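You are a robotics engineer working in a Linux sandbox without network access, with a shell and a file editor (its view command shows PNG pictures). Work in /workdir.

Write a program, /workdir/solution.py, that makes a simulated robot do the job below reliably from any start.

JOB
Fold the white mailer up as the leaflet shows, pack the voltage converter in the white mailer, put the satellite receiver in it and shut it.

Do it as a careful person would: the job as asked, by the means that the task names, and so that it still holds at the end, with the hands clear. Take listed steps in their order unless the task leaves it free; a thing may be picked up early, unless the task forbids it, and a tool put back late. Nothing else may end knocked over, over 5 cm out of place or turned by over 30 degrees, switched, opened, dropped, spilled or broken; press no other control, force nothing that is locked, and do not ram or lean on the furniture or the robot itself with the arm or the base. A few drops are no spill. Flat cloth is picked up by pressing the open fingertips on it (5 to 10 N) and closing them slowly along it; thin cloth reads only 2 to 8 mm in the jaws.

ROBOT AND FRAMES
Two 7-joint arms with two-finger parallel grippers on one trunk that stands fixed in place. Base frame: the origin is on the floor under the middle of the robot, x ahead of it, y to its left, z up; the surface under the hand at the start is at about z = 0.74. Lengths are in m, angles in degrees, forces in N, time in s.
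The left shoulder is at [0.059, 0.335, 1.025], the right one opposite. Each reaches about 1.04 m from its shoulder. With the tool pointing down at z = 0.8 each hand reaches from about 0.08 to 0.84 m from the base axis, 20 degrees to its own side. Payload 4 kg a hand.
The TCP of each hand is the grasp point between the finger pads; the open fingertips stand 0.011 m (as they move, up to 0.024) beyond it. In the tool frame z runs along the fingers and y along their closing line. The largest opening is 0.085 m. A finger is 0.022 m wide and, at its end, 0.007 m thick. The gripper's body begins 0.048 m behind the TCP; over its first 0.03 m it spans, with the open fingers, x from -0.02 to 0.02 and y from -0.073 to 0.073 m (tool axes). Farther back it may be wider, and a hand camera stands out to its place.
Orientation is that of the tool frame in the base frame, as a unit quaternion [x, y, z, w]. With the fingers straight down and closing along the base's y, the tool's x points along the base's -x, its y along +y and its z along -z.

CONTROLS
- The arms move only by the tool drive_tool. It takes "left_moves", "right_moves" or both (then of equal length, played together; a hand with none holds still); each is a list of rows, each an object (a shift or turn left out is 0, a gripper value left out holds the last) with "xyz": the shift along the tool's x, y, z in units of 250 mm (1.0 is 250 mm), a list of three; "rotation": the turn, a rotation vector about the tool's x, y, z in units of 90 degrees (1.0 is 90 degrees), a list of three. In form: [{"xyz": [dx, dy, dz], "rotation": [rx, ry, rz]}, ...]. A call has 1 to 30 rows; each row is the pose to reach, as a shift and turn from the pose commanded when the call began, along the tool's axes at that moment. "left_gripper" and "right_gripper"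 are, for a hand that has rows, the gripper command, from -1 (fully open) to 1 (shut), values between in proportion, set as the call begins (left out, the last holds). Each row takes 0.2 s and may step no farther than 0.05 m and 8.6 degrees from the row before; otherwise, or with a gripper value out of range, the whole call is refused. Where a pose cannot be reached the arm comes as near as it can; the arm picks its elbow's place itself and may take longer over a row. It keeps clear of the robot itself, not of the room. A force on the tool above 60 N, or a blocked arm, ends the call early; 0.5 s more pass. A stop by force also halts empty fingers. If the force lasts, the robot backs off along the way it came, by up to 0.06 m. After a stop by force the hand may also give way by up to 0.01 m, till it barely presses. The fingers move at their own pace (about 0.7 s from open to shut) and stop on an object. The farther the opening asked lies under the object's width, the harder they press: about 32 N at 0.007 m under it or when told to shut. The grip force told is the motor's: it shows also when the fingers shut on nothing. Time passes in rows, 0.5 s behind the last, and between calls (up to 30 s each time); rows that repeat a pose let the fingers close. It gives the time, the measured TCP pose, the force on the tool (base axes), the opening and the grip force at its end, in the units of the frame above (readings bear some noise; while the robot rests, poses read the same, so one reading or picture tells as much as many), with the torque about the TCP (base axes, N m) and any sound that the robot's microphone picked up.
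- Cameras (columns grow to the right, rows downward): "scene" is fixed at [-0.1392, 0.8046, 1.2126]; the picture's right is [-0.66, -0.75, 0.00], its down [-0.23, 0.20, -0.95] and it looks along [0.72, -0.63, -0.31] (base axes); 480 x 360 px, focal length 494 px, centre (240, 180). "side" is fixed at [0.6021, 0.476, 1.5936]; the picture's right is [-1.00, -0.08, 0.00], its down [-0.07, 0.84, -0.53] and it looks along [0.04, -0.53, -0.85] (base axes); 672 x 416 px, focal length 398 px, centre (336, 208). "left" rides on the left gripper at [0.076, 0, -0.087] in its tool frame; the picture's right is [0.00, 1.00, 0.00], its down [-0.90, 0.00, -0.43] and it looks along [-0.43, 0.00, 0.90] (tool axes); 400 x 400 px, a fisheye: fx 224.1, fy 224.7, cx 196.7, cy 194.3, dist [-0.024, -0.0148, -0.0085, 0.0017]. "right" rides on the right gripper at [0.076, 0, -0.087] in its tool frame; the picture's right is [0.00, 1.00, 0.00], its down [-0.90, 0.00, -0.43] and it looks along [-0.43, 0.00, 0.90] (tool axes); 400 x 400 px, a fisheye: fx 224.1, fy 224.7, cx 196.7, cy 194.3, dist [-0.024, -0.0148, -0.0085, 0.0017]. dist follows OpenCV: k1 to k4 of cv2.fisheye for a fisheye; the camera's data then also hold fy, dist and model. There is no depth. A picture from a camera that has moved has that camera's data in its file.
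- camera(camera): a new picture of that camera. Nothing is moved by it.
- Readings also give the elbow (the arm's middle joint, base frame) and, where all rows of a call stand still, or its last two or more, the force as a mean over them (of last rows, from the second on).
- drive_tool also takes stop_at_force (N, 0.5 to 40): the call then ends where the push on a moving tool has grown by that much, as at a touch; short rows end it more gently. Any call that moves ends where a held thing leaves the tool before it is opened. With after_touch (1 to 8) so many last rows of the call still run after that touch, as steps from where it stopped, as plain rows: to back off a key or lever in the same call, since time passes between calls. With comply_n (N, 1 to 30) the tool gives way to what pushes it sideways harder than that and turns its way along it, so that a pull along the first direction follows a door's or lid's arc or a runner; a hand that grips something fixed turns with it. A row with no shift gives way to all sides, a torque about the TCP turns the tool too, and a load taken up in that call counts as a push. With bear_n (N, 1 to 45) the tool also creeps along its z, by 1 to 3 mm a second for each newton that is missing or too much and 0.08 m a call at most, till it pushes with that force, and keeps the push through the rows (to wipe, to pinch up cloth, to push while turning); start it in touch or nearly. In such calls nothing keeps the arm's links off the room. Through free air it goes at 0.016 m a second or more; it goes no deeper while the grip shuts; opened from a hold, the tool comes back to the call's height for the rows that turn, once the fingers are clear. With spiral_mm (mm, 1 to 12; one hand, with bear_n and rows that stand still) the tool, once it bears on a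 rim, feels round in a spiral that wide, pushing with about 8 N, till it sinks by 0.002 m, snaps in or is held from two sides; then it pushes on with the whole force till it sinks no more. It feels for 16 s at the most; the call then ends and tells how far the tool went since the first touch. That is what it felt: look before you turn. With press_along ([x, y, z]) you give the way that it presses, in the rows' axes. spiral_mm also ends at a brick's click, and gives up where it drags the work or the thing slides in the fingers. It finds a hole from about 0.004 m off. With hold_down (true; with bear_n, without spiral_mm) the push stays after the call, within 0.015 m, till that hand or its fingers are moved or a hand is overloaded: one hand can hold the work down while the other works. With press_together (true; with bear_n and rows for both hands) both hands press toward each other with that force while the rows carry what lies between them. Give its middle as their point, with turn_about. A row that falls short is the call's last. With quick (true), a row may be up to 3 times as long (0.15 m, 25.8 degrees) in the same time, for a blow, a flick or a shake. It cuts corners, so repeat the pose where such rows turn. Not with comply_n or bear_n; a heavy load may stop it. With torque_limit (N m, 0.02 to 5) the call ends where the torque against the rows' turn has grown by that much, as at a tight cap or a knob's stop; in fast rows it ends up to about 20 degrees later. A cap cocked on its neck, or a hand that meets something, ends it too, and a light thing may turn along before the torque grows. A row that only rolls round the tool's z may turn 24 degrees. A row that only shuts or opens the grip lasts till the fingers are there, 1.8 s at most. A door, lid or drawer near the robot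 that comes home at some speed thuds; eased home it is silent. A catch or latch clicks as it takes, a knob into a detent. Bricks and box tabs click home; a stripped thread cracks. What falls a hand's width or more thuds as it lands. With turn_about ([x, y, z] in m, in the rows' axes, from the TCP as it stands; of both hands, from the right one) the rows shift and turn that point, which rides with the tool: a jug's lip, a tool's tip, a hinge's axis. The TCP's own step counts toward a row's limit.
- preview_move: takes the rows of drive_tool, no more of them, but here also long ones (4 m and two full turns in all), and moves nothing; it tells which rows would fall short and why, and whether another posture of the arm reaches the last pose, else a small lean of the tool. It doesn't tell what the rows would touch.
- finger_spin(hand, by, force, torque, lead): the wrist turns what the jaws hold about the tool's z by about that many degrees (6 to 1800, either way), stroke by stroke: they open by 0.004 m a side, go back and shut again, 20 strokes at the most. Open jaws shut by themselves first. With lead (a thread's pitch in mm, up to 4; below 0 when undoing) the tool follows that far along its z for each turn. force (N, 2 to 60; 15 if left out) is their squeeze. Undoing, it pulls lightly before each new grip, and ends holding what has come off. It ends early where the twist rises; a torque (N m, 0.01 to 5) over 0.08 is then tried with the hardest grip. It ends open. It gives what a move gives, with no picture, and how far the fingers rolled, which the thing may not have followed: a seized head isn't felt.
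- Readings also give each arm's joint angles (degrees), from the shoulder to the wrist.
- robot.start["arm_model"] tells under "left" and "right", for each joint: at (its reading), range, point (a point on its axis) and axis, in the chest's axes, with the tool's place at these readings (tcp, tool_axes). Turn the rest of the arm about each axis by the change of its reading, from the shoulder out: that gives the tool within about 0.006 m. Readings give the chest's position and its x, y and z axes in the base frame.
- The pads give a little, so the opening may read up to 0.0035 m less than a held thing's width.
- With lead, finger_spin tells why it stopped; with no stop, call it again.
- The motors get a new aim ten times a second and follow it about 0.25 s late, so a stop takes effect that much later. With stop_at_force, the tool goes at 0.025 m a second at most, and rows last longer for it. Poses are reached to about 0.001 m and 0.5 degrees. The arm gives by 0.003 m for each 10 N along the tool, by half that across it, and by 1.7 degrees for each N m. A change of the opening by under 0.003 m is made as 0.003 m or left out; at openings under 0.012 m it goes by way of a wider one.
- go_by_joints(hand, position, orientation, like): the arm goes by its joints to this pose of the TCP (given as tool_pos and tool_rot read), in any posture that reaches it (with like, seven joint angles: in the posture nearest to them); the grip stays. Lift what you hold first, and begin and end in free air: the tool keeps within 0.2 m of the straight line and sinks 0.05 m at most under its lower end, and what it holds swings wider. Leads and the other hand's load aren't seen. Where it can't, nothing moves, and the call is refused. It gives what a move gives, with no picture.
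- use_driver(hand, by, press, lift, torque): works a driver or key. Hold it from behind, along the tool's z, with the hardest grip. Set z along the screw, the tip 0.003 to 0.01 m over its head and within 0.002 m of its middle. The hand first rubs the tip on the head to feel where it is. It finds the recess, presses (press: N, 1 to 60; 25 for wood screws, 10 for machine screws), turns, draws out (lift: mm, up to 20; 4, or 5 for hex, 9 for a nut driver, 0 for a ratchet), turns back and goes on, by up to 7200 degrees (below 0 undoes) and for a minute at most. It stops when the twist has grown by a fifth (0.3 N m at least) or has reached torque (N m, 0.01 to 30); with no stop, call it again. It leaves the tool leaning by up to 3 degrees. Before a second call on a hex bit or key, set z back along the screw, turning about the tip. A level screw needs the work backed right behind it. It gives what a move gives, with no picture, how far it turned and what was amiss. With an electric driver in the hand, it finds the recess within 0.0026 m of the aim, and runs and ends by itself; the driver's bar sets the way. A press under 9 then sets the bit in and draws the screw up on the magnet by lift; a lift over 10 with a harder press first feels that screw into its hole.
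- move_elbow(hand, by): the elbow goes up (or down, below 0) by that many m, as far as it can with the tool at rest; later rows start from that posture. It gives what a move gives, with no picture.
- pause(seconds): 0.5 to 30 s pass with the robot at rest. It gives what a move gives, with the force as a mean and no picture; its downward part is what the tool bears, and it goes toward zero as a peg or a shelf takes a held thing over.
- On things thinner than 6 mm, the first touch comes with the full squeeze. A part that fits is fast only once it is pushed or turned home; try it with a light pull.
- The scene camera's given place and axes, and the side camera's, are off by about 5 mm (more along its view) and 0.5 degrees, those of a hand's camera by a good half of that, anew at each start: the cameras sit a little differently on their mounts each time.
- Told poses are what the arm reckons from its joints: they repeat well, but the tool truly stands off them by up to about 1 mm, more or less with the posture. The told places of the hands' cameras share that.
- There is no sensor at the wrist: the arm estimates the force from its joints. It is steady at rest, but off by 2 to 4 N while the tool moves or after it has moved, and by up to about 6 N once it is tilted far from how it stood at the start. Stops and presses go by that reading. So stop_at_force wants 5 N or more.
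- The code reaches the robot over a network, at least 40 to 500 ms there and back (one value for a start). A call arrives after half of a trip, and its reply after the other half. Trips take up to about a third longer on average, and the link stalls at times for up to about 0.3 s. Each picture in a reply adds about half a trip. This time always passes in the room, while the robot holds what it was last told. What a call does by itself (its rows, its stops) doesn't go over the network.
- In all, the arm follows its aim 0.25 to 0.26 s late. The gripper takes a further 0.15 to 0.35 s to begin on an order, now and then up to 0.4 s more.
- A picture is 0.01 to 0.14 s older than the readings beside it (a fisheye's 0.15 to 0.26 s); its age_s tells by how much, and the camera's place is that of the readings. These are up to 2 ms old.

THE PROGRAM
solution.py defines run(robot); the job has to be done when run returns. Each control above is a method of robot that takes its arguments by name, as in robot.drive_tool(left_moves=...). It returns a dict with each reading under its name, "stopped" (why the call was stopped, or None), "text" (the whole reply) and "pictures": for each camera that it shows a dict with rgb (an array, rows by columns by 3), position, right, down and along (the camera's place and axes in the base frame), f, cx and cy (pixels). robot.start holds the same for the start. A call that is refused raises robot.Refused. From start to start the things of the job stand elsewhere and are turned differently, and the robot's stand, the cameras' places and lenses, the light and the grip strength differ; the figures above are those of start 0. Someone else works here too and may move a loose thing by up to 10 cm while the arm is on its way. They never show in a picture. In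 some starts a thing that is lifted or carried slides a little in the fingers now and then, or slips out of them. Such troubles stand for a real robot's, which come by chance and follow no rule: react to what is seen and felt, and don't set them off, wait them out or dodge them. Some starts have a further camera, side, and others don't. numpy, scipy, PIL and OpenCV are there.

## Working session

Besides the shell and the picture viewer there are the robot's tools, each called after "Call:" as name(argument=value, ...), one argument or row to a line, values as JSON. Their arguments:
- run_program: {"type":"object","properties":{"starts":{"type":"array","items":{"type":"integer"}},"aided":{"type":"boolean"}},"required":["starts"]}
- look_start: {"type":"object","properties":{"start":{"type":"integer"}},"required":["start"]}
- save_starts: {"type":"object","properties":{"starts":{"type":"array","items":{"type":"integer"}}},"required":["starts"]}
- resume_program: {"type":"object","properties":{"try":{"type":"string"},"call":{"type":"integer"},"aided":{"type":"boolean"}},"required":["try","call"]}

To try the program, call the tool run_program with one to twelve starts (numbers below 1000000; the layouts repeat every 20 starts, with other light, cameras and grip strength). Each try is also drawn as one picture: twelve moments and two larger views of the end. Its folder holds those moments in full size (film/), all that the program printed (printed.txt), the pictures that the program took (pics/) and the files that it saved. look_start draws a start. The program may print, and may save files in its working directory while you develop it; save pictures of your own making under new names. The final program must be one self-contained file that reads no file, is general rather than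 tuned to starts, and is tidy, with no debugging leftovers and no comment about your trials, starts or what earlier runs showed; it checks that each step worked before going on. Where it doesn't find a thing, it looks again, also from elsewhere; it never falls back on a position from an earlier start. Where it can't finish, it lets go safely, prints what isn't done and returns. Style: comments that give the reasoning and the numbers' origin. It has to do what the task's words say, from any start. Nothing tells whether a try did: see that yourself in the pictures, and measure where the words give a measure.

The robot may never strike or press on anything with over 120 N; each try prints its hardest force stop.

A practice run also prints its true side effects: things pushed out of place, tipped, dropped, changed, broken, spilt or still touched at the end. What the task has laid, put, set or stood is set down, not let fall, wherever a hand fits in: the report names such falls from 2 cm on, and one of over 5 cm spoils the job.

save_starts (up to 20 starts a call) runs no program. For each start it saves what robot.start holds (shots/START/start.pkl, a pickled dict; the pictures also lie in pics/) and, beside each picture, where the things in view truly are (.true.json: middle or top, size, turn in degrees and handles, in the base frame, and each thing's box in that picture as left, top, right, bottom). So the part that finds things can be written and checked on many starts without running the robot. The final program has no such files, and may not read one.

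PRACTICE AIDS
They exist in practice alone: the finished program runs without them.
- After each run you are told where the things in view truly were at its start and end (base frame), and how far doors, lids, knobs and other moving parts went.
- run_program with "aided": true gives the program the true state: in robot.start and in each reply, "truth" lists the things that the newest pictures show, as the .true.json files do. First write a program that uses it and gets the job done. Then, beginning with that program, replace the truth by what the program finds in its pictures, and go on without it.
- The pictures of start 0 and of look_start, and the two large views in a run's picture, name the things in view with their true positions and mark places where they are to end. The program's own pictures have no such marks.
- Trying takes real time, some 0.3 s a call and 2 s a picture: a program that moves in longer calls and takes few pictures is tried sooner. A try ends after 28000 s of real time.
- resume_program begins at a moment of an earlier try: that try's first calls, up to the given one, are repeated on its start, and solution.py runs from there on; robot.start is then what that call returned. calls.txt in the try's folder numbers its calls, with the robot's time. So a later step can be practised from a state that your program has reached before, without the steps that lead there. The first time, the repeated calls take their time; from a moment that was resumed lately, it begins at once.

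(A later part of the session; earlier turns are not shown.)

Call:
run_program(
  starts=[73,79,61,69,76,64,65,67,70,74],
  aided=true,
)

```text
start 73: the program ran to its end; ended at 598 s after 311 calls; force stops 0; side effects: none; picture: runs/078_start73/film.png
truly, at the start (base frame, m): white mailer middle [0.373, 0.066, 0.741], turned -85.0 degrees; voltage converter middle [0.327, -0.341, 0.761], turned -43.0 degrees; white mailer inside top [0.377, 0.066, 0.743], turned -85.0 degrees; satellite receiver middle [0.391, -0.272, 0.761], turned -43.0 degrees; white mailer left lid wing middle [0.532, 0.184, 0.741], turned to 0.0 degrees (shut 90.0, open 0.0); white mailer lid middle [0.54, 0.08, 0.741], turned to -0.0 degrees (shut 90.0, open 0.0); white mailer back wall middle [0.458, 0.073, 0.741], turned to -0.0 degrees (shut 90.0, open 0.0); white mailer left back ear middle [0.447, 0.186, 0.741], turned to 0.0 degrees (shut 90.0, open 0.0); white mailer tuck flap middle [0.619, 0.086, 0.741], turned to -0.0 degrees (shut 90.0, open 0.0); white mailer right lid wing middle [0.549, -0.024, 0.741], turned to 0.0 degrees (shut 90.0, open 0.0); white mailer left outer wall middle [0.364, 0.19, 0.741], turned to -0.0 degrees (shut 90.0, open 0.0); white mailer right back ear middle [0.465, -0.04, 0.741], turned to 0.0 degrees (shut 90.0, open 0.0); white mailer left wall top middle [0.361, 0.224, 0.741], turned to 0.0 degrees (shut 90.0, open 0.0); small work board middle [0.359, -0.306, 0.746], turned -43.0 degrees; white mailer left inner wall middle [0.358, 0.257, 0.741], turned to 0.0 degrees (shut 90.0, open 0.0); white mailer right outer wall middle [0.383, -0.057, 0.741], turned to -0.0 degrees (shut 90.0, open 0.0)
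truly, at the end (base frame, m): white mailer middle [0.456, 0.021, 0.741], turned -90.0 degrees; voltage converter middle [0.458, 0.058, 0.752], turned 0.0 degrees; white mailer inside top [0.46, 0.021, 0.743], turned -90.0 degrees; satellite receiver middle [0.46, -0.003, 0.752], turned -2.0 degrees; white mailer left wall top middle [0.457, 0.111, 0.803], turned to 89.5 degrees (shut 90.0, open 0.0); white mailer right wall top middle [0.455, -0.069, 0.802], turned to 91.3 degrees (shut 90.0, open 0.0); white mailer lid middle [0.456, 0.021, 0.8], turned to 91.3 degrees (shut 90.0, open 0.0); white mailer left lid wing middle [0.457, 0.102, 0.778], turned to 92.1 degrees (shut 90.0, open 0.0); white mailer right lid wing middle [0.456, -0.06, 0.778], turned to 91.9 degrees (shut 90.0, open 0.0); white mailer left back ear middle [0.486, 0.111, 0.77], turned to 89.5 degrees (shut 90.0, open 0.0); white mailer right back ear middle [0.485, -0.07, 0.77], turned to 89.5 degrees (shut 90.0, open 0.0); white mailer left inner wall middle [0.457, 0.107, 0.773], turned to 89.8 degrees (shut 90.0, open 0.0); white mailer left outer wall middle [0.457, 0.114, 0.772], turned to 89.5 degrees (shut 90.0, open 0.0); white mailer right outer wall middle [0.455, -0.073, 0.772], turned to 89.6 degrees (shut 90.0, open 0.0); white mailer right inner wall middle [0.455, -0.066, 0.772], turned to 88.1 degrees (shut 90.0, open 0.0); white mailer left front ear middle [0.426, 0.111, 0.771], turned to 89.5 degrees (shut 90.0, open 0.0)
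truly, parts that move: white mailer left lid wing turns from 90 (shut) to 0 (open) degrees: 0 at the start, 0 to 172 on the way, 92.1 at the end; white mailer lid turns from 90 (shut) to 0 (open) degrees: -0 at the start, -6 to 91.3 on the way, 91.3 at the end; white mailer back wall turns from 90 (shut) to 0 (open) degrees: -0 at the start, -0 to 94.6 on the way, 91.2 at the end; white mailer left back ear turns from 90 (shut) to 0 (open) degrees: 0 at the start, -2.1 to 167.3 on the way, 89.5 at the end; white mailer tuck flap turns from 90 (shut) to 0 (open) degrees: -0 at the start, -0 to 118.3 on the way, 88.3 at the end; white mailer right lid wing turns from 90 (shut) to 0 (open) degrees: 0 at the start, 0 to 172 on the way, 91.9 at the end; white mailer left outer wall turns from 90 (shut) to 0 (open) degrees: -0 at the start, -0.3 to 90.4 on the way, 89.5 at the end; white mailer right back ear turns from 90 (shut) to 0 (open) degrees: 0 at the start, -1.1 to 168.3 on the way, 89.5 at the end

start 79: the program ran to its end; ended at 728 s after 325 calls; force stops 0; side effects: none; picture: runs/078_start79/film.png
truly, at the start (base frame, m): white mailer middle [0.469, -0.018, 0.741], turned -119.0 degrees; voltage converter middle [0.63, -0.291, 0.761], turned -149.0 degrees; white mailer inside top [0.473, -0.02, 0.743], turned -119.0 degrees; satellite receiver middle [0.678, -0.371, 0.761], turned -149.0 degrees; white mailer front wall middle [0.396, 0.023, 0.741], turned to 0.0 degrees (shut 90.0, open 0.0); white mailer right inner wall middle [0.376, -0.184, 0.741], turned to 0.0 degrees (shut 90.0, open 0.0); white mailer right front ear middle [0.341, -0.076, 0.741], turned to -0.0 degrees (shut 90.0, open 0.0); white mailer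 right wall top middle [0.392, -0.155, 0.741], turned to 0.0 degrees (shut 90.0, open 0.0); white mailer left front ear middle [0.452, 0.122, 0.741], turned to -0.0 degrees (shut 90.0, open 0.0); white mailer right back ear middle [0.486, -0.157, 0.741], turned to 0.0 degrees (shut 90.0, open 0.0); white mailer right outer wall middle [0.409, -0.126, 0.741], turned to -0.0 degrees (shut 90.0, open 0.0); white mailer right lid wing middle [0.565, -0.191, 0.741], turned to 0.0 degrees (shut 90.0, open 0.0); white mailer left outer wall middle [0.53, 0.091, 0.741], turned to -0.0 degrees (shut 90.0, open 0.0); small work board middle [0.654, -0.331, 0.746], turned -149.0 degrees; white mailer back wall middle [0.543, -0.059, 0.741], turned to -0.0 degrees (shut 90.0, open 0.0); white mailer left wall top middle [0.546, 0.12, 0.741], turned to 0.0 degrees (shut 90.0, open 0.0)
truly, at the end (base frame, m): white mailer middle [0.458, 0.021, 0.741], turned -90.0 degrees; voltage converter middle [0.463, 0.062, 0.752], turned 0.0 degrees; white mailer inside top [0.462, 0.021, 0.743], turned -90.0 degrees; satellite receiver middle [0.46, 0.0, 0.752], turned 0.0 degrees; white mailer left wall top middle [0.458, 0.111, 0.802], turned to 90.6 degrees (shut 90.0, open 0.0); white mailer right wall top middle [0.458, -0.07, 0.802], turned to 90.7 degrees (shut 90.0, open 0.0); white mailer lid middle [0.458, 0.021, 0.8], turned to 91.3 degrees (shut 90.0, open 0.0); white mailer left lid wing middle [0.459, 0.101, 0.778], turned to 93.2 degrees (shut 90.0, open 0.0); white mailer right lid wing middle [0.459, -0.06, 0.778], turned to 93.1 degrees (shut 90.0, open 0.0); white mailer left back ear middle [0.487, 0.111, 0.77], turned to 89.5 degrees (shut 90.0, open 0.0); white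 mailer right back ear middle [0.488, -0.069, 0.77], turned to 89.5 degrees (shut 90.0, open 0.0); white mailer left outer wall middle [0.458, 0.114, 0.772], turned to 89.5 degrees (shut 90.0, open 0.0); white mailer left inner wall middle [0.458, 0.107, 0.772], turned to 88.7 degrees (shut 90.0, open 0.0); white mailer right outer wall middle [0.458, -0.073, 0.772], turned to 89.6 degrees (shut 90.0, open 0.0); white mailer right inner wall middle [0.458, -0.066, 0.772], turned to 88.7 degrees (shut 90.0, open 0.0); white mailer left front ear middle [0.427, 0.111, 0.771], turned to 89.5 degrees (shut 90.0, open 0.0)
truly, parts that move: white mailer front wall turns from 90 (shut) to 0 (open) degrees: 0 at the start, 0 to 134.4 on the way, 89.2 at the end; white mailer right inner wall turns from 90 (shut) to 0 (open) degrees: 0 at the start, 0 to 113.9 on the way, 88.7 at the end; white mailer right front ear turns from 90 (shut) to 0 (open) degrees: -0 at the start, -0.5 to 169.5 on the way, 89.5 at the end; white mailer right wall top turns from 90 (shut) to 0 (open) degrees: 0 at the start, 0 to 94.1 on the way, 90.7 at the end; white mailer left front ear turns from 90 (shut) to 0 (open) degrees: -0 at the start, -0.5 to 170.8 on the way, 89.5 at the end; white mailer right back ear turns from 90 (shut) to 0 (open) degrees: 0 at the start, -1.2 to 169.5 on the way, 89.5 at the end; white mailer right outer wall turns from 90 (shut) to 0 (open) degrees: -0 at the start, -0 to 101.6 on the way, 89.6 at the end; white mailer right lid wing turns from 90 (shut) to 0 (open) degrees: 0 at the start, 0 to 172 on the way, 93.1 at the end

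start 61: the program ran to its end; ended at 296 s after 149 calls; force stops 0; side effects: none; picture: runs/078_start61/film.png
truly, at the start (base frame, m): white mailer middle [0.512, 0.056, 0.741], turned -76.0 degrees; voltage converter middle [0.773, -0.283, 0.761], turned 105.0 degrees; white mailer inside top [0.516, 0.057, 0.743], turned -76.0 degrees; satellite receiver middle [0.682, -0.307, 0.761], turned 105.0 degrees; white mailer left outer wall middle [0.483, 0.177, 0.741], turned to -0.0 degrees (shut 90.0, open 0.0); white mailer left back ear middle [0.566, 0.187, 0.741], turned to 0.0 degrees (shut 90.0, open 0.0); white mailer back wall middle [0.595, 0.077, 0.741], turned to -0.0 degrees (shut 90.0, open 0.0); white mailer left wall top middle [0.475, 0.21, 0.741], turned to 0.0 degrees (shut 90.0, open 0.0); white mailer left front ear middle [0.404, 0.147, 0.741], turned to -0.0 degrees (shut 90.0, open 0.0); white mailer left inner wall middle [0.467, 0.242, 0.741], turned to 0.0 degrees (shut 90.0, open 0.0); white mailer front wall middle [0.431, 0.036, 0.741], turned to 0.0 degrees (shut 90.0, open 0.0); white mailer left lid wing middle [0.65, 0.198, 0.741], turned to 0.0 degrees (shut 90.0, open 0.0); small work board middle [0.727, -0.295, 0.746], turned 105.0 degrees; white mailer lid middle [0.675, 0.096, 0.741], turned to -0.0 degrees (shut 90.0, open 0.0); white mailer right inner wall middle [0.558, -0.129, 0.741], turned to 0.0 degrees (shut 90.0, open 0.0); white mailer right back ear middle [0.62, -0.034, 0.741], turned to 0.0 degrees (shut 90.0, open 0.0)
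truly, at the end (base frame, m): white mailer middle [0.467, 0.087, 0.741], turned -89.0 degrees; voltage converter middle [0.773, -0.283, 0.761], turned 105.0 degrees; white mailer inside top [0.471, 0.087, 0.743], turned -89.0 degrees; satellite receiver middle [0.682, -0.307, 0.761], turned 105.0 degrees; white mailer left lid wing middle [0.589, 0.194, 0.831], turned to 0.0 degrees (shut 90.0, open 0.0); white mailer right lid wing middle [0.593, -0.015, 0.832], turned to 1.4 degrees (shut 90.0, open 0.0); white mailer tuck flap middle [0.639, 0.091, 0.894], turned to -0.0 degrees (shut 90.0, open 0.0); white mailer lid middle [0.591, 0.09, 0.831], turned to 0.7 degrees (shut 90.0, open 0.0); white mailer left back ear middle [0.519, 0.179, 0.779], turned to 88.9 degrees (shut 90.0, open 0.0); white mailer right back ear middle [0.523, -0.004, 0.779], turned to 85.4 degrees (shut 90.0, open 0.0); white mailer left front ear middle [0.415, 0.174, 0.779], turned to 95.0 degrees (shut 90.0, open 0.0); white mailer right front ear middle [0.419, -0.006, 0.779], turned to 85.9 degrees (shut 90.0, open 0.0); white mailer back wall middle [0.54, 0.089, 0.766], turned to 51.9 degrees (shut 90.0, open 0.0); white mailer left outer wall middle [0.465, 0.211, 0.742], turned to 0.0 degrees (shut 90.0, open 0.0); white mailer right outer wall middle [0.47, -0.037, 0.742], turned to 0.0 degrees (shut 90.0, open 0.0); white mailer left wall top middle [0.464, 0.245, 0.742], turned to -0.5 degrees (shut 90.0, open 0.0)
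truly, parts that move: white mailer left outer wall turns from 90 (shut) to 0 (open) degrees: -0 at the start, -0.1 to 0.1 on the way, 0 at the end; white mailer left back ear turns from 90 (shut) to 0 (open) degrees: 0 at the start, -2.1 to 167.9 on the way, 88.9 at the end; white mailer back wall turns from 90 (shut) to 0 (open) degrees: -0 at the start, -0 to 94.8 on the way, 51.9 at the end; white mailer left wall top turns from 90 (shut) to 0 (open) degrees: 0 at the start, -0.5 to 0.2 on the way, -0.5 at the end; white mailer left front ear turns from 90 (shut) to 0 (open) degrees: -0 at the start, -0 to 171.1 on the way, 95 at the end; white mailer left inner wall turns from 90 (shut) to 0 (open) degrees: 0 at the start, 0 to 0.5 on the way, 0.4 at the end; white mailer front wall turns from 90 (shut) to 0 (open) degrees: 0 at the start, 0 to 132.3 on the way, 55.5 at the end; white mailer left lid wing turns from 90 (shut) to 0 (open) degrees: 0 at the start, 0 to 0 on the way, 0 at the end

start 69: the program ran to its end; ended at 664 s after 367 calls; force stops 0; side effects: none; picture: runs/078_start69/film.png
truly, at the start (base frame, m): white mailer middle [0.614, 0.058, 0.741], turned -94.0 degrees; voltage converter middle [0.677, -0.231, 0.761], turned -120.0 degrees; white mailer inside top [0.618, 0.058, 0.743], turned -94.0 degrees; satellite receiver middle [0.758, -0.277, 0.761], turned -120.0 degrees; white mailer front wall middle [0.53, 0.064, 0.741], turned to 0.0 degrees (shut 90.0, open 0.0); white mailer left front ear middle [0.539, 0.177, 0.741], turned to -0.0 degrees (shut 90.0, open 0.0); white mailer left outer wall middle [0.622, 0.182, 0.741], turned to -0.0 degrees (shut 90.0, open 0.0); white mailer left wall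 top middle [0.625, 0.215, 0.741], turned to 0.0 degrees (shut 90.0, open 0.0); white mailer right front ear middle [0.523, -0.05, 0.741], turned to -0.0 degrees (shut 90.0, open 0.0); white mailer left inner wall middle [0.627, 0.249, 0.741], turned to 0.0 degrees (shut 90.0, open 0.0); small work board middle [0.718, -0.254, 0.746], turned -120.0 degrees; white mailer back wall middle [0.698, 0.052, 0.741], turned to -0.0 degrees (shut 90.0, open 0.0); white mailer left back ear middle [0.705, 0.166, 0.741], turned to 0.0 degrees (shut 90.0, open 0.0); white mailer right inner wall middle [0.601, -0.133, 0.741], turned to 0.0 degrees (shut 90.0, open 0.0); white mailer right outer wall middle [0.605, -0.066, 0.741], turned to -0.0 degrees (shut 90.0, open 0.0); white mailer right wall top middle [0.603, -0.1, 0.741], turned to 0.0 degrees (shut 90.0, open 0.0)
truly, at the end (base frame, m): white mailer middle [0.473, 0.019, 0.741], turned -90.0 degrees; voltage converter middle [0.48, 0.057, 0.752], turned -1.0 degrees; white mailer inside top [0.477, 0.019, 0.743], turned -90.0 degrees; satellite receiver middle [0.477, -0.009, 0.752], turned 0.0 degrees; white mailer right wall top middle [0.473, -0.071, 0.802], turned to 90.8 degrees (shut 90.0, open 0.0); white mailer left wall top middle [0.473, 0.109, 0.803], turned to 90.1 degrees (shut 90.0, open 0.0); white mailer lid middle [0.473, 0.019, 0.8], turned to 91.3 degrees (shut 90.0, open 0.0); white mailer right lid wing middle [0.474, -0.062, 0.778], turned to 92.2 degrees (shut 90.0, open 0.0); white mailer left lid wing middle [0.474, 0.101, 0.778], turned to 91.5 degrees (shut 90.0, open 0.0); white mailer right back ear middle [0.503, -0.071, 0.77], turned to 89.5 degrees (shut 90.0, open 0.0); white mailer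 left back ear middle [0.502, 0.109, 0.77], turned to 89.5 degrees (shut 90.0, open 0.0); white mailer right outer wall middle [0.473, -0.074, 0.772], turned to 89.6 degrees (shut 90.0, open 0.0); white mailer right inner wall middle [0.473, -0.067, 0.772], turned to 88.5 degrees (shut 90.0, open 0.0); white mailer left inner wall middle [0.473, 0.106, 0.773], turned to 89.3 degrees (shut 90.0, open 0.0); white mailer left outer wall middle [0.473, 0.113, 0.772], turned to 89.5 degrees (shut 90.0, open 0.0); white mailer right front ear middle [0.443, -0.071, 0.771], turned to 89.5 degrees (shut 90.0, open 0.0)
truly, parts that move: white mailer front wall turns from 90 (shut) to 0 (open) degrees: 0 at the start, 0 to 132.7 on the way, 89.2 at the end; white mailer left front ear turns from 90 (shut) to 0 (open) degrees: -0 at the start, -0 to 167.3 on the way, 89.5 at the end; white mailer left outer wall turns from 90 (shut) to 0 (open) degrees: -0 at the start, -0 to 90.4 on the way, 89.5 at the end; white mailer left wall top turns from 90 (shut) to 0 (open) degrees: 0 at the start, -0.5 to 99.3 on the way, 90.1 at the end; white mailer right front ear turns from 90 (shut) to 0 (open) degrees: -0 at the start, -0 to 167.9 on the way, 89.5 at the end; white mailer left inner wall turns from 90 (shut) to 0 (open) degrees: 0 at the start, 0 to 111.1 on the way, 89.3 at the end; white mailer back wall turns from 90 (shut) to 0 (open) degrees: -0 at the start, -0 to 91.3 on the way, 91.2 at the end; white mailer left back ear turns from 90 (shut) to 0 (open) degrees: 0 at the start, -1.4 to 167.5 on the way, 89.5 at the end

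start 76: the program ran to its end; ended at 757 s after 373 calls; force stops 0; side effects: none; picture: runs/078_start76/film.png
truly, at the start (base frame, m): white mailer middle [0.529, 0.061, 0.741], turned -129.0 degrees; voltage converter middle [0.687, -0.228, 0.761], turned -106.0 degrees; white mailer inside top [0.532, 0.059, 0.743], turned -129.0 degrees; satellite receiver middle [0.777, -0.253, 0.761], turned -106.0 degrees; white mailer left front ear middle [0.536, 0.202, 0.741], turned to -0.0 degrees (shut 90.0, open 0.0); white mailer front wall middle [0.464, 0.114, 0.741], turned to 0.0 degrees (shut 90.0, open 0.0); white mailer left outer wall middle [0.607, 0.158, 0.741], turned to -0.0 degrees (shut 90.0, open 0.0); white mailer left wall top middle [0.628, 0.184, 0.741], turned to 0.0 degrees (shut 90.0, open 0.0); white mailer left inner wall middle [0.649, 0.21, 0.741], turned to 0.0 degrees (shut 90.0, open 0.0); white mailer left back ear middle [0.665, 0.098, 0.741], turned to 0.0 degrees (shut 90.0, open 0.0); white mailer back wall middle [0.595, 0.008, 0.741], turned to -0.0 degrees (shut 90.0, open 0.0); white mailer right front ear middle [0.393, 0.025, 0.741], turned to -0.0 degrees (shut 90.0, open 0.0); white mailer right outer wall middle [0.452, -0.035, 0.741], turned to -0.0 degrees (shut 90.0, open 0.0); white mailer right lid wing middle [0.595, -0.125, 0.741], turned to 0.0 degrees (shut 90.0, open 0.0); small work board middle [0.732, -0.241, 0.746], turned -106.0 degrees; white mailer right back ear middle [0.523, -0.079, 0.741], turned to 0.0 degrees (shut 90.0, open 0.0)
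truly, at the end (base frame, m): white mailer middle [0.472, 0.019, 0.741], turned -90.0 degrees; voltage converter middle [0.478, 0.06, 0.752], turned 0.0 degrees; white mailer inside top [0.476, 0.019, 0.743], turned -90.0 degrees; satellite receiver middle [0.475, -0.006, 0.752], turned -2.0 degrees; white mailer left wall top middle [0.472, 0.11, 0.803], turned to 89.8 degrees (shut 90.0, open 0.0); white mailer right wall top middle [0.472, -0.071, 0.802], turned to 91.1 degrees (shut 90.0, open 0.0); white mailer lid middle [0.473, 0.019, 0.8], turned to 91.4 degrees (shut 90.0, open 0.0); white mailer left lid wing middle [0.473, 0.1, 0.778], turned to 92.7 degrees (shut 90.0, open 0.0); white mailer right lid wing middle [0.473, -0.062, 0.778], turned to 93.0 degrees (shut 90.0, open 0.0); white mailer left back ear middle [0.502, 0.109, 0.77], turned to 89.5 degrees (shut 90.0, open 0.0); white mailer right back ear middle [0.502, -0.071, 0.77], turned to 89.5 degrees (shut 90.0, open 0.0); white mailer left inner wall middle [0.472, 0.106, 0.773], turned to 89.5 degrees (shut 90.0, open 0.0); white mailer left outer wall middle [0.472, 0.113, 0.772], turned to 89.5 degrees (shut 90.0, open 0.0); white mailer right outer wall middle [0.472, -0.074, 0.772], turned to 89.6 degrees (shut 90.0, open 0.0); white mailer right inner wall middle [0.472, -0.067, 0.772], turned to 88.2 degrees (shut 90.0, open 0.0); white mailer left front ear middle [0.442, 0.109, 0.771], turned to 89.5 degrees (shut 90.0, open 0.0)
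truly, parts that move: white mailer left front ear turns from 90 (shut) to 0 (open) degrees: -0 at the start, -0 to 170.5 on the way, 89.5 at the end; white mailer front wall turns from 90 (shut) to 0 (open) degrees: 0 at the start, 0 to 132.9 on the way, 89.2 at the end; white mailer left outer wall turns from 90 (shut) to 0 (open) degrees: -0 at the start, -0 to 90.4 on the way, 89.5 at the end; white mailer left wall top turns from 90 (shut) to 0 (open) degrees: 0 at the start, -0.5 to 99.3 on the way, 89.8 at the end; white mailer left inner wall turns from 90 (shut) to 0 (open) degrees: 0 at the start, 0 to 110 on the way, 89.5 at the end; white mailer left back ear turns from 90 (shut) to 0 (open) degrees: 0 at the start, -1.4 to 169.4 on the way, 89.5 at the end; white mailer back wall turns from 90 (shut) to 0 (open) degrees: -0 at the start, -0 to 91.3 on the way, 91.2 at the end; white mailer right front ear turns from 90 (shut) to 0 (open) degrees: -0 at the start, -0 to 171.3 on the way, 89.5 at the end

start 64: the program ran to its end; ended at 577 s after 318 calls; force stops 0; side effects: none; picture: runs/078_start64/film.png
truly, at the start (base frame, m): white mailer middle [0.368, 0.089, 0.741], turned -97.0 degrees; voltage converter middle [0.596, -0.268, 0.761], turned 117.0 degrees; white mailer inside top [0.372, 0.088, 0.743], turned -97.0 degrees; satellite receiver middle [0.512, -0.31, 0.761], turned 117.0 degrees; small work board middle [0.554, -0.289, 0.746], turned 117.0 degrees; white mailer left back ear middle [0.464, 0.192, 0.741], turned to 0.0 degrees (shut 90.0, open 0.0); white mailer left outer wall middle [0.383, 0.212, 0.741], turned to -0.0 degrees (shut 90.0, open 0.0); white mailer back wall middle [0.452,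 0.079, 0.741], turned to -0.0 degrees (shut 90.0, open 0.0); white mailer left wall top middle [0.387, 0.246, 0.741], turned to 0.0 degrees (shut 90.0, open 0.0); white mailer left lid wing middle [0.547, 0.172, 0.741], turned to 0.0 degrees (shut 90.0, open 0.0); white mailer left inner wall middle [0.391, 0.279, 0.741], turned to 0.0 degrees (shut 90.0, open 0.0); white mailer lid middle [0.534, 0.069, 0.741], turned to -0.0 degrees (shut 90.0, open 0.0); white mailer left front ear middle [0.299, 0.212, 0.741], turned to -0.0 degrees (shut 90.0, open 0.0); white mailer front wall middle [0.284, 0.099, 0.741], turned to 0.0 degrees (shut 90.0, open 0.0); white mailer right back ear middle [0.437, -0.034, 0.741], turned to 0.0 degrees (shut 90.0, open 0.0); white mailer tuck flap middle [0.613, 0.059, 0.741], turned to -0.0 degrees (shut 90.0, open 0.0)
truly, at the end (base frame, m): white mailer middle [0.458, 0.021, 0.741], turned -90.0 degrees; voltage converter middle [0.461, 0.061, 0.752], turned 180.0 degrees; white mailer inside top [0.462, 0.021, 0.743], turned -90.0 degrees; satellite receiver middle [0.459, -0.001, 0.752], turned 179.0 degrees; white mailer left wall top middle [0.457, 0.111, 0.803], turned to 89.4 degrees (shut 90.0, open 0.0); white mailer right wall top middle [0.458, -0.069, 0.802], turned to 90.9 degrees (shut 90.0, open 0.0); white mailer lid middle [0.458, 0.021, 0.8], turned to 91.3 degrees (shut 90.0, open 0.0); white mailer right lid wing middle [0.459, -0.061, 0.778], turned to 91.3 degrees (shut 90.0, open 0.0); white mailer left lid wing middle [0.458, 0.102, 0.778], turned to 91.2 degrees (shut 90.0, open 0.0); white mailer right back ear middle [0.488, -0.069, 0.77], turned to 89.5 degrees (shut 90.0, open 0.0); white mailer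 left back ear middle [0.487, 0.111, 0.77], turned to 89.5 degrees (shut 90.0, open 0.0); white mailer left inner wall middle [0.457, 0.107, 0.773], turned to 89.9 degrees (shut 90.0, open 0.0); white mailer right outer wall middle [0.458, -0.073, 0.772], turned to 89.6 degrees (shut 90.0, open 0.0); white mailer right inner wall middle [0.458, -0.066, 0.772], turned to 88.5 degrees (shut 90.0, open 0.0); white mailer left outer wall middle [0.457, 0.114, 0.772], turned to 89.5 degrees (shut 90.0, open 0.0); white mailer right front ear middle [0.427, -0.069, 0.771], turned to 89.5 degrees (shut 90.0, open 0.0)
truly, parts that move: white mailer left back ear turns from 90 (shut) to 0 (open) degrees: 0 at the start, -2.4 to 167.3 on the way, 89.5 at the end; white mailer left outer wall turns from 90 (shut) to 0 (open) degrees: -0 at the start, -0 to 90.4 on the way, 89.5 at the end; white mailer back wall turns from 90 (shut) to 0 (open) degrees: -0 at the start, -0 to 95.2 on the way, 91.2 at the end; white mailer left wall top turns from 90 (shut) to 0 (open) degrees: 0 at the start, -0.5 to 99.2 on the way, 89.4 at the end; white mailer left lid wing turns from 90 (shut) to 0 (open) degrees: 0 at the start, 0 to 172 on the way, 91.2 at the end; white mailer left inner wall turns from 90 (shut) to 0 (open) degrees: 0 at the start, 0 to 102.8 on the way, 89.9 at the end; white mailer lid turns from 90 (shut) to 0 (open) degrees: -0 at the start, -5.7 to 91.3 on the way, 91.3 at the end; white mailer left front ear turns from 90 (shut) to 0 (open) degrees: -0 at the start, -1.2 to 171.4 on the way, 89.5 at the end

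start 65: the program ran to its end; ended at 756 s after 354 calls; force stops 0; side effects: none; picture: runs/078_start65/film.png
truly, at the start (base frame, m): white mailer middle [0.464, 0.137, 0.741], turned -36.0 degrees; voltage converter middle [0.644, -0.366, 0.761], turned -16.0 degrees; white mailer inside top [0.467, 0.14, 0.743], turned -36.0 degrees; satellite receiver middle [0.67, -0.276, 0.761], turned -16.0 degrees; small work board middle [0.657, -0.321, 0.746], turned -16.0 degrees; white mailer left outer wall middle [0.364, 0.21, 0.741], turned to -0.0 degrees (shut 90.0, open 0.0); white mailer left back ear middle [0.422, 0.271, 0.741], turned to 0.0 degrees (shut 90.0, open 0.0); white mailer left wall top middle [0.337, 0.23, 0.741], turned to -0.0 degrees (shut 90.0, open 0.0); white mailer back wall middle [0.514, 0.205, 0.741], turned to -0.0 degrees (shut 90.0, open 0.0); white mailer left front ear middle [0.323, 0.137, 0.741], turned to -0.0 degrees (shut 90.0, open 0.0); white mailer front wall middle [0.414, 0.069, 0.741], turned to 0.0 degrees (shut 90.0, open 0.0); white mailer left inner wall middle [0.31, 0.25, 0.741], turned to 0.0 degrees (shut 90.0, open 0.0); white mailer right front ear middle [0.507, 0.002, 0.741], turned to -0.0 degrees (shut 90.0, open 0.0); white mailer left lid wing middle [0.479, 0.334, 0.741], turned to 0.0 degrees (shut 90.0, open 0.0); white mailer lid middle [0.563, 0.272, 0.741], turned to -0.0 degrees (shut 90.0, open 0.0); white mailer right outer wall middle [0.564, 0.063, 0.741], turned to -0.0 degrees (shut 90.0, open 0.0)
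truly, at the end (base frame, m): white mailer middle [0.459, 0.021, 0.741], turned -90.0 degrees; voltage converter middle [0.462, 0.061, 0.752], turned -1.0 degrees; white mailer inside top [0.463, 0.021, 0.743], turned -90.0 degrees; satellite receiver middle [0.459, 0.0, 0.752], turned -1.0 degrees; white mailer left wall top middle [0.459, 0.112, 0.803], turned to 89.7 degrees (shut 90.0, open 0.0); white mailer right wall top middle [0.46, -0.069, 0.802], turned to 91.6 degrees (shut 90.0, open 0.0); white mailer left lid wing middle [0.46, 0.102, 0.778], turned to 92.5 degrees (shut 90.0, open 0.0); white mailer lid middle [0.459, 0.021, 0.8], turned to 91.3 degrees (shut 90.0, open 0.0); white mailer right lid wing middle [0.461, -0.06, 0.778], turned to 92.1 degrees (shut 90.0, open 0.0); white mailer left back ear middle [0.488, 0.112, 0.77], turned to 89.5 degrees (shut 90.0, open 0.0); white mailer right back ear middle [0.489, -0.069, 0.77], turned to 89.5 degrees (shut 90.0, open 0.0); white mailer left inner wall middle [0.459, 0.108, 0.773], turned to 89.6 degrees (shut 90.0, open 0.0); white mailer left outer wall middle [0.459, 0.115, 0.772], turned to 89.5 degrees (shut 90.0, open 0.0); white mailer right outer wall middle [0.46, -0.072, 0.772], turned to 89.6 degrees (shut 90.0, open 0.0); white mailer right inner wall middle [0.46, -0.065, 0.772], turned to 87.7 degrees (shut 90.0, open 0.0); white mailer left front ear middle [0.428, 0.111, 0.771], turned to 89.5 degrees (shut 90.0, open 0.0)
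truly, parts that move: white mailer left outer wall turns from 90 (shut) to 0 (open) degrees: -0 at the start, -0 to 90.4 on the way, 89.5 at the end; white mailer left back ear turns from 90 (shut) to 0 (open) degrees: 0 at the start, -2 to 168.5 on the way, 89.5 at the end; white mailer left wall top turns from 90 (shut) to 0 (open) degrees: -0 at the start, -0.5 to 99.4 on the way, 89.7 at the end; white mailer back wall turns from 90 (shut) to 0 (open) degrees: -0 at the start, -0 to 94.9 on the way, 91.2 at the end; white mailer left front ear turns from 90 (shut) to 0 (open) degrees: -0 at the start, -0 to 172 on the way, 89.5 at the end; white mailer front wall turns from 90 (shut) to 0 (open) degrees: 0 at the start, 0 to 133.5 on the way, 89.2 at the end; white mailer left inner wall turns from 90 (shut) to 0 (open) degrees: 0 at the start, 0 to 108.4 on the way, 89.6 at the end; white mailer right front ear turns from 90 (shut) to 0 (open) degrees: -0 at the start, -0 to 170.3 on the way, 89.5 at the end

start 67: the program ran to its end; ended at 621 s after 323 calls; force stops 0; side effects: none; picture: runs/078_start67/film.png
truly, at the start (base frame, m): white mailer middle [0.466, 0.104, 0.741], turned -74.0 degrees; voltage converter middle [0.559, -0.351, 0.761], turned -30.0 degrees; white mailer inside top [0.469, 0.105, 0.743], turned -74.0 degrees; satellite receiver middle [0.605, -0.269, 0.761], turned -30.0 degrees; white mailer front wall middle [0.385, 0.08, 0.741], turned to 0.0 degrees (shut 90.0, open 0.0); white mailer back wall middle [0.547, 0.128, 0.741], turned to -0.0 degrees (shut 90.0, open 0.0); white mailer left outer wall middle [0.43, 0.223, 0.741], turned to -0.0 degrees (shut 90.0, open 0.0); white mailer left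 front ear middle [0.354, 0.189, 0.741], turned to -0.0 degrees (shut 90.0, open 0.0); white mailer right outer wall middle [0.501, -0.015, 0.741], turned to -0.0 degrees (shut 90.0, open 0.0); white mailer right front ear middle [0.418, -0.029, 0.741], turned to -0.0 degrees (shut 90.0, open 0.0); white mailer left back ear middle [0.513, 0.237, 0.741], turned to 0.0 degrees (shut 90.0, open 0.0); white mailer left wall top middle [0.421, 0.255, 0.741], turned to 0.0 degrees (shut 90.0, open 0.0); white mailer right back ear middle [0.578, 0.019, 0.741], turned to 0.0 degrees (shut 90.0, open 0.0); small work board middle [0.582, -0.31, 0.746], turned -30.0 degrees; white mailer right wall top middle [0.51, -0.047, 0.741], turned to 0.0 degrees (shut 90.0, open 0.0); white mailer lid middle [0.626, 0.152, 0.741], turned to -0.0 degrees (shut 90.0, open 0.0)
truly, at the end (base frame, m): white mailer middle [0.459, 0.02, 0.741], turned -90.0 degrees; voltage converter middle [0.461, 0.059, 0.752], turned 0.0 degrees; white mailer inside top [0.463, 0.02, 0.743], turned -90.0 degrees; satellite receiver middle [0.459, -0.007, 0.752], turned 0.0 degrees; white mailer left wall top middle [0.458, 0.11, 0.803], turned to 89.9 degrees (shut 90.0, open 0.0); white mailer right wall top middle [0.459, -0.07, 0.802], turned to 90.6 degrees (shut 90.0, open 0.0); white mailer lid middle [0.459, 0.02, 0.8], turned to 91.3 degrees (shut 90.0, open 0.0); white mailer left lid wing middle [0.459, 0.102, 0.778], turned to 91.8 degrees (shut 90.0, open 0.0); white mailer right lid wing middle [0.46, -0.061, 0.778], turned to 92.3 degrees (shut 90.0, open 0.0); white mailer left back ear middle [0.488, 0.111, 0.77], turned to 89.5 degrees (shut 90.0, open 0.0); white mailer right back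 ear middle [0.489, -0.07, 0.77], turned to 89.5 degrees (shut 90.0, open 0.0); white mailer left inner wall middle [0.458, 0.107, 0.773], turned to 89.5 degrees (shut 90.0, open 0.0); white mailer left outer wall middle [0.458, 0.114, 0.772], turned to 89.5 degrees (shut 90.0, open 0.0); white mailer right outer wall middle [0.459, -0.073, 0.772], turned to 89.5 degrees (shut 90.0, open 0.0); white mailer right inner wall middle [0.459, -0.066, 0.772], turned to 88.8 degrees (shut 90.0, open 0.0); white mailer left front ear middle [0.427, 0.11, 0.771], turned to 89.5 degrees (shut 90.0, open 0.0)
truly, parts that move: white mailer front wall turns from 90 (shut) to 0 (open) degrees: 0 at the start, 0 to 134.4 on the way, 89.2 at the end; white mailer back wall turns from 90 (shut) to 0 (open) degrees: -0 at the start, -0 to 94.2 on the way, 91.2 at the end; white mailer left outer wall turns from 90 (shut) to 0 (open) degrees: -0 at the start, -0 to 90.4 on the way, 89.5 at the end; white mailer left front ear turns from 90 (shut) to 0 (open) degrees: -0 at the start, -0.4 to 171 on the way, 89.5 at the end; white mailer right outer wall turns from 90 (shut) to 0 (open) degrees: -0 at the start, -0 to 94 on the way, 89.5 at the end; white mailer right front ear turns from 90 (shut) to 0 (open) degrees: -0 at the start, -0.4 to 170.6 on the way, 89.5 at the end; white mailer left back ear turns from 90 (shut) to 0 (open) degrees: 0 at the start, -1.9 to 168.4 on the way, 89.5 at the end; white mailer left wall top turns from 90 (shut) to 0 (open) degrees: 0 at the start, -0.5 to 99.3 on the way, 89.9 at the end

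start 70: the program ran to its end; ended at 564 s after 314 calls; force stops 0; side effects: none; picture: runs/078_start70/film.png
truly, at the start (base frame, m): white mailer middle [0.423, 0.143, 0.741], turned -97.0 degrees; voltage converter middle [0.467, -0.343, 0.761], turned 28.0 degrees; white mailer inside top [0.427, 0.143, 0.743], turned -97.0 degrees; satellite receiver middle [0.423, -0.26, 0.761], turned 28.0 degrees; white mailer back wall middle [0.507, 0.133, 0.741], turned to -0.0 degrees (shut 90.0, open 0.0); white mailer lid middle [0.589, 0.123, 0.741], turned to -0.0 degrees (shut 90.0, open 0.0); white mailer left back ear middle [0.519, 0.246, 0.741], turned to 0.0 degrees (shut 90.0, open 0.0); white mailer left lid wing middle [0.602, 0.227, 0.741], turned to 0.0 degrees (shut 90.0, open 0.0); white mailer right back ear middle [0.492, 0.02, 0.741], turned to 0.0 degrees (shut 90.0, open 0.0); white mailer right lid wing middle [0.577, 0.019, 0.741], turned to 0.0 degrees (shut 90.0, open 0.0); white mailer tuck flap middle [0.668, 0.114, 0.741], turned to -0.0 degrees (shut 90.0, open 0.0); white mailer left outer wall middle [0.438, 0.266, 0.741], turned to -0.0 degrees (shut 90.0, open 0.0); small work board middle [0.445, -0.301, 0.746], turned 28.0 degrees; white mailer right outer wall middle [0.408, 0.02, 0.741], turned to -0.0 degrees (shut 90.0, open 0.0); white mailer left wall top middle [0.442, 0.3, 0.741], turned to 0.0 degrees (shut 90.0, open 0.0); white mailer front wall middle [0.339, 0.153, 0.741], turned to 0.0 degrees (shut 90.0, open 0.0)
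truly, at the end (base frame, m): white mailer middle [0.457, 0.02, 0.741], turned -90.0 degrees; voltage converter middle [0.462, 0.057, 0.752], turned -180.0 degrees; white mailer inside top [0.461, 0.02, 0.743], turned -90.0 degrees; satellite receiver middle [0.461, -0.003, 0.752], turned 179.0 degrees; white mailer left wall top middle [0.457, 0.111, 0.803], turned to 89.9 degrees (shut 90.0, open 0.0); white mailer right wall top middle [0.458, -0.07, 0.802], turned to 90.6 degrees (shut 90.0, open 0.0); white mailer lid middle [0.458, 0.02, 0.8], turned to 91.3 degrees (shut 90.0, open 0.0); white mailer left lid wing middle [0.458, 0.102, 0.778], turned to 91.7 degrees (shut 90.0, open 0.0); white mailer right lid wing middle [0.459, -0.061, 0.778], turned to 91.4 degrees (shut 90.0, open 0.0); white mailer left back ear middle [0.487, 0.111, 0.77], turned to 89.5 degrees (shut 90.0, open 0.0); white mailer right back ear middle [0.487, -0.07, 0.77], turned to 89.5 degrees (shut 90.0, open 0.0); white mailer left inner wall middle [0.457, 0.107, 0.773], turned to 89.4 degrees (shut 90.0, open 0.0); white mailer left outer wall middle [0.457, 0.114, 0.772], turned to 89.5 degrees (shut 90.0, open 0.0); white mailer right outer wall middle [0.458, -0.073, 0.772], turned to 89.6 degrees (shut 90.0, open 0.0); white mailer right inner wall middle [0.458, -0.066, 0.772], turned to 88.7 degrees (shut 90.0, open 0.0); white mailer left front ear middle [0.426, 0.11, 0.771], turned to 89.5 degrees (shut 90.0, open 0.0)
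truly, parts that move: white mailer back wall turns from 90 (shut) to 0 (open) degrees: -0 at the start, -0 to 95 on the way, 91.2 at the end; white mailer lid turns from 90 (shut) to 0 (open) degrees: -0 at the start, -5.5 to 91.3 on the way, 91.3 at the end; white mailer left back ear turns from 90 (shut) to 0 (open) degrees: 0 at the start, -2 to 166.3 on the way, 89.5 at the end; white mailer left lid wing turns from 90 (shut) to 0 (open) degrees: 0 at the start, 0 to 172 on the way, 91.7 at the end; white mailer right back ear turns from 90 (shut) to 0 (open) degrees: 0 at the start, -1.2 to 168.9 on the way, 89.5 at the end; white mailer right lid wing turns from 90 (shut) to 0 (open) degrees: 0 at the start, 0 to 171.8 on the way, 91.4 at the end; white mailer tuck flap turns from 90 (shut) to 0 (open) degrees: -0 at the start, -0 to 119.4 on the way, 88.2 at the end; white mailer left outer wall turns from 90 (shut) to 0 (open) degrees: -0 at the start, -0.1 to 90.4 on the way, 89.5 at the end

start 74: the program ran to its end; ended at 512 s after 303 calls; force stops 0; side effects: none; picture: runs/078_start74/film.png
truly, at the start (base frame, m): white mailer middle [0.352, 0.044, 0.741], turned -126.0 degrees; voltage converter middle [0.429, -0.382, 0.761], turned 1.0 degrees; white mailer inside top [0.355, 0.042, 0.743], turned -126.0 degrees; satellite receiver middle [0.427, -0.288, 0.761], turned 1.0 degrees; small work board middle [0.428, -0.335, 0.746], turned 1.0 degrees; white mailer left lid wing middle [0.549, 0.029, 0.741], turned to 0.0 degrees (shut 90.0, open 0.0); white mailer left back ear middle [0.486, 0.087, 0.741], turned to 0.0 degrees (shut 90.0, open 0.0); mailer leaflet middle [0.78, 0.049, 0.873], turned -90.0 degrees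; white mailer lid middle [0.487, -0.055, 0.741], turned to -0.0 degrees (shut 90.0, open 0.0); white mailer back wall middle [0.42, -0.006, 0.741], turned to -0.0 degrees (shut 90.0, open 0.0); white mailer tuck flap middle [0.551, -0.102, 0.741], turned to -0.0 degrees (shut 90.0, open 0.0); white mailer left outer wall middle [0.425, 0.144, 0.741], turned to -0.0 degrees (shut 90.0, open 0.0); white mailer left wall top middle [0.445, 0.172, 0.741], turned to 0.0 degrees (shut 90.0, open 0.0); white mailer left inner wall middle [0.465, 0.198, 0.741], turned to 0.0 degrees (shut 90.0, open 0.0); white mailer right lid wing middle [0.425, -0.139, 0.741], turned to 0.0 degrees (shut 90.0, open 0.0); white mailer right back ear middle [0.352, -0.097, 0.741], turned to 0.0 degrees (shut 90.0, open 0.0)
truly, at the end (base frame, m): white mailer middle [0.465, 0.082, 0.741], turned -90.0 degrees; voltage converter middle [0.429, -0.382, 0.761], turned 1.0 degrees; white mailer inside top [0.469, 0.082, 0.743], turned -90.0 degrees; satellite receiver middle [0.427, -0.288, 0.761], turned 1.0 degrees; white mailer tuck flap middle [0.628, 0.082, 0.9], turned to -0.0 degrees (shut 90.0, open 0.0); white mailer left lid wing middle [0.583, 0.186, 0.835], turned to -0.0 degrees (shut 90.0, open 0.0); white mailer right lid wing middle [0.583, -0.022, 0.836], turned to 1.2 degrees (shut 90.0, open 0.0); white mailer lid middle [0.583, 0.082, 0.835], turned to -0.5 degrees (shut 90.0, open 0.0); white mailer right back ear middle [0.516, -0.009, 0.779], turned to 86.6 degrees (shut 90.0, open 0.0); white mailer left back ear middle [0.517, 0.181, 0.778], turned to 66.4 degrees (shut 90.0, open 0.0); white mailer right inner wall middle [0.465, -0.056, 0.784], turned to 75.3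 degrees (shut 90.0, open 0.0); white mailer right front ear middle [0.419, -0.009, 0.778], turned to 87.7 degrees (shut 90.0, open 0.0); white mailer left front ear middle [0.418, 0.18, 0.778], turned to 70.1 degrees (shut 90.0, open 0.0); white mailer back wall middle [0.536, 0.082, 0.767], turned to 55.9 degrees (shut 90.0, open 0.0); white mailer right wall top middle [0.465, -0.073, 0.758], turned to 40.3 degrees (shut 90.0, open 0.0); white mailer right outer wall middle [0.465, -0.041, 0.748], turned to 12.8 degrees (shut 90.0, open 0.0)
truly, parts that move: white mailer left lid wing turns from 90 (shut) to 0 (open) degrees: 0 at the start, 0 to 0 on the way, -0 at the end; white mailer left back ear turns from 90 (shut) to 0 (open) degrees: 0 at the start, -2 to 166.8 on the way, 66.4 at the end; white mailer lid turns from 90 (shut) to 0 (open) degrees: -0 at the start, -0.5 to 14.9 on the way, -0.5 at the end; white mailer back wall turns from 90 (shut) to 0 (open) degrees: -0 at the start, -0 to 94.5 on the way, 55.9 at the end; white mailer tuck flap turns from 90 (shut) to 0 (open) degrees: -0 at the start, -0 to -0 on the way, -0 at the end; white mailer left outer wall turns from 90 (shut) to 0 (open) degrees: -0 at the start, -0.2 to 12 on the way, 0 at the end; white mailer left wall top turns from 90 (shut) to 0 (open) degrees: 0 at the start, -0.5 to 0.9 on the way, 0.8 at the end; white mailer left inner wall turns from 90 (shut) to 0 (open) degrees: 0 at the start, 0 to 0.7 on the way, 0.7 at the end
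```

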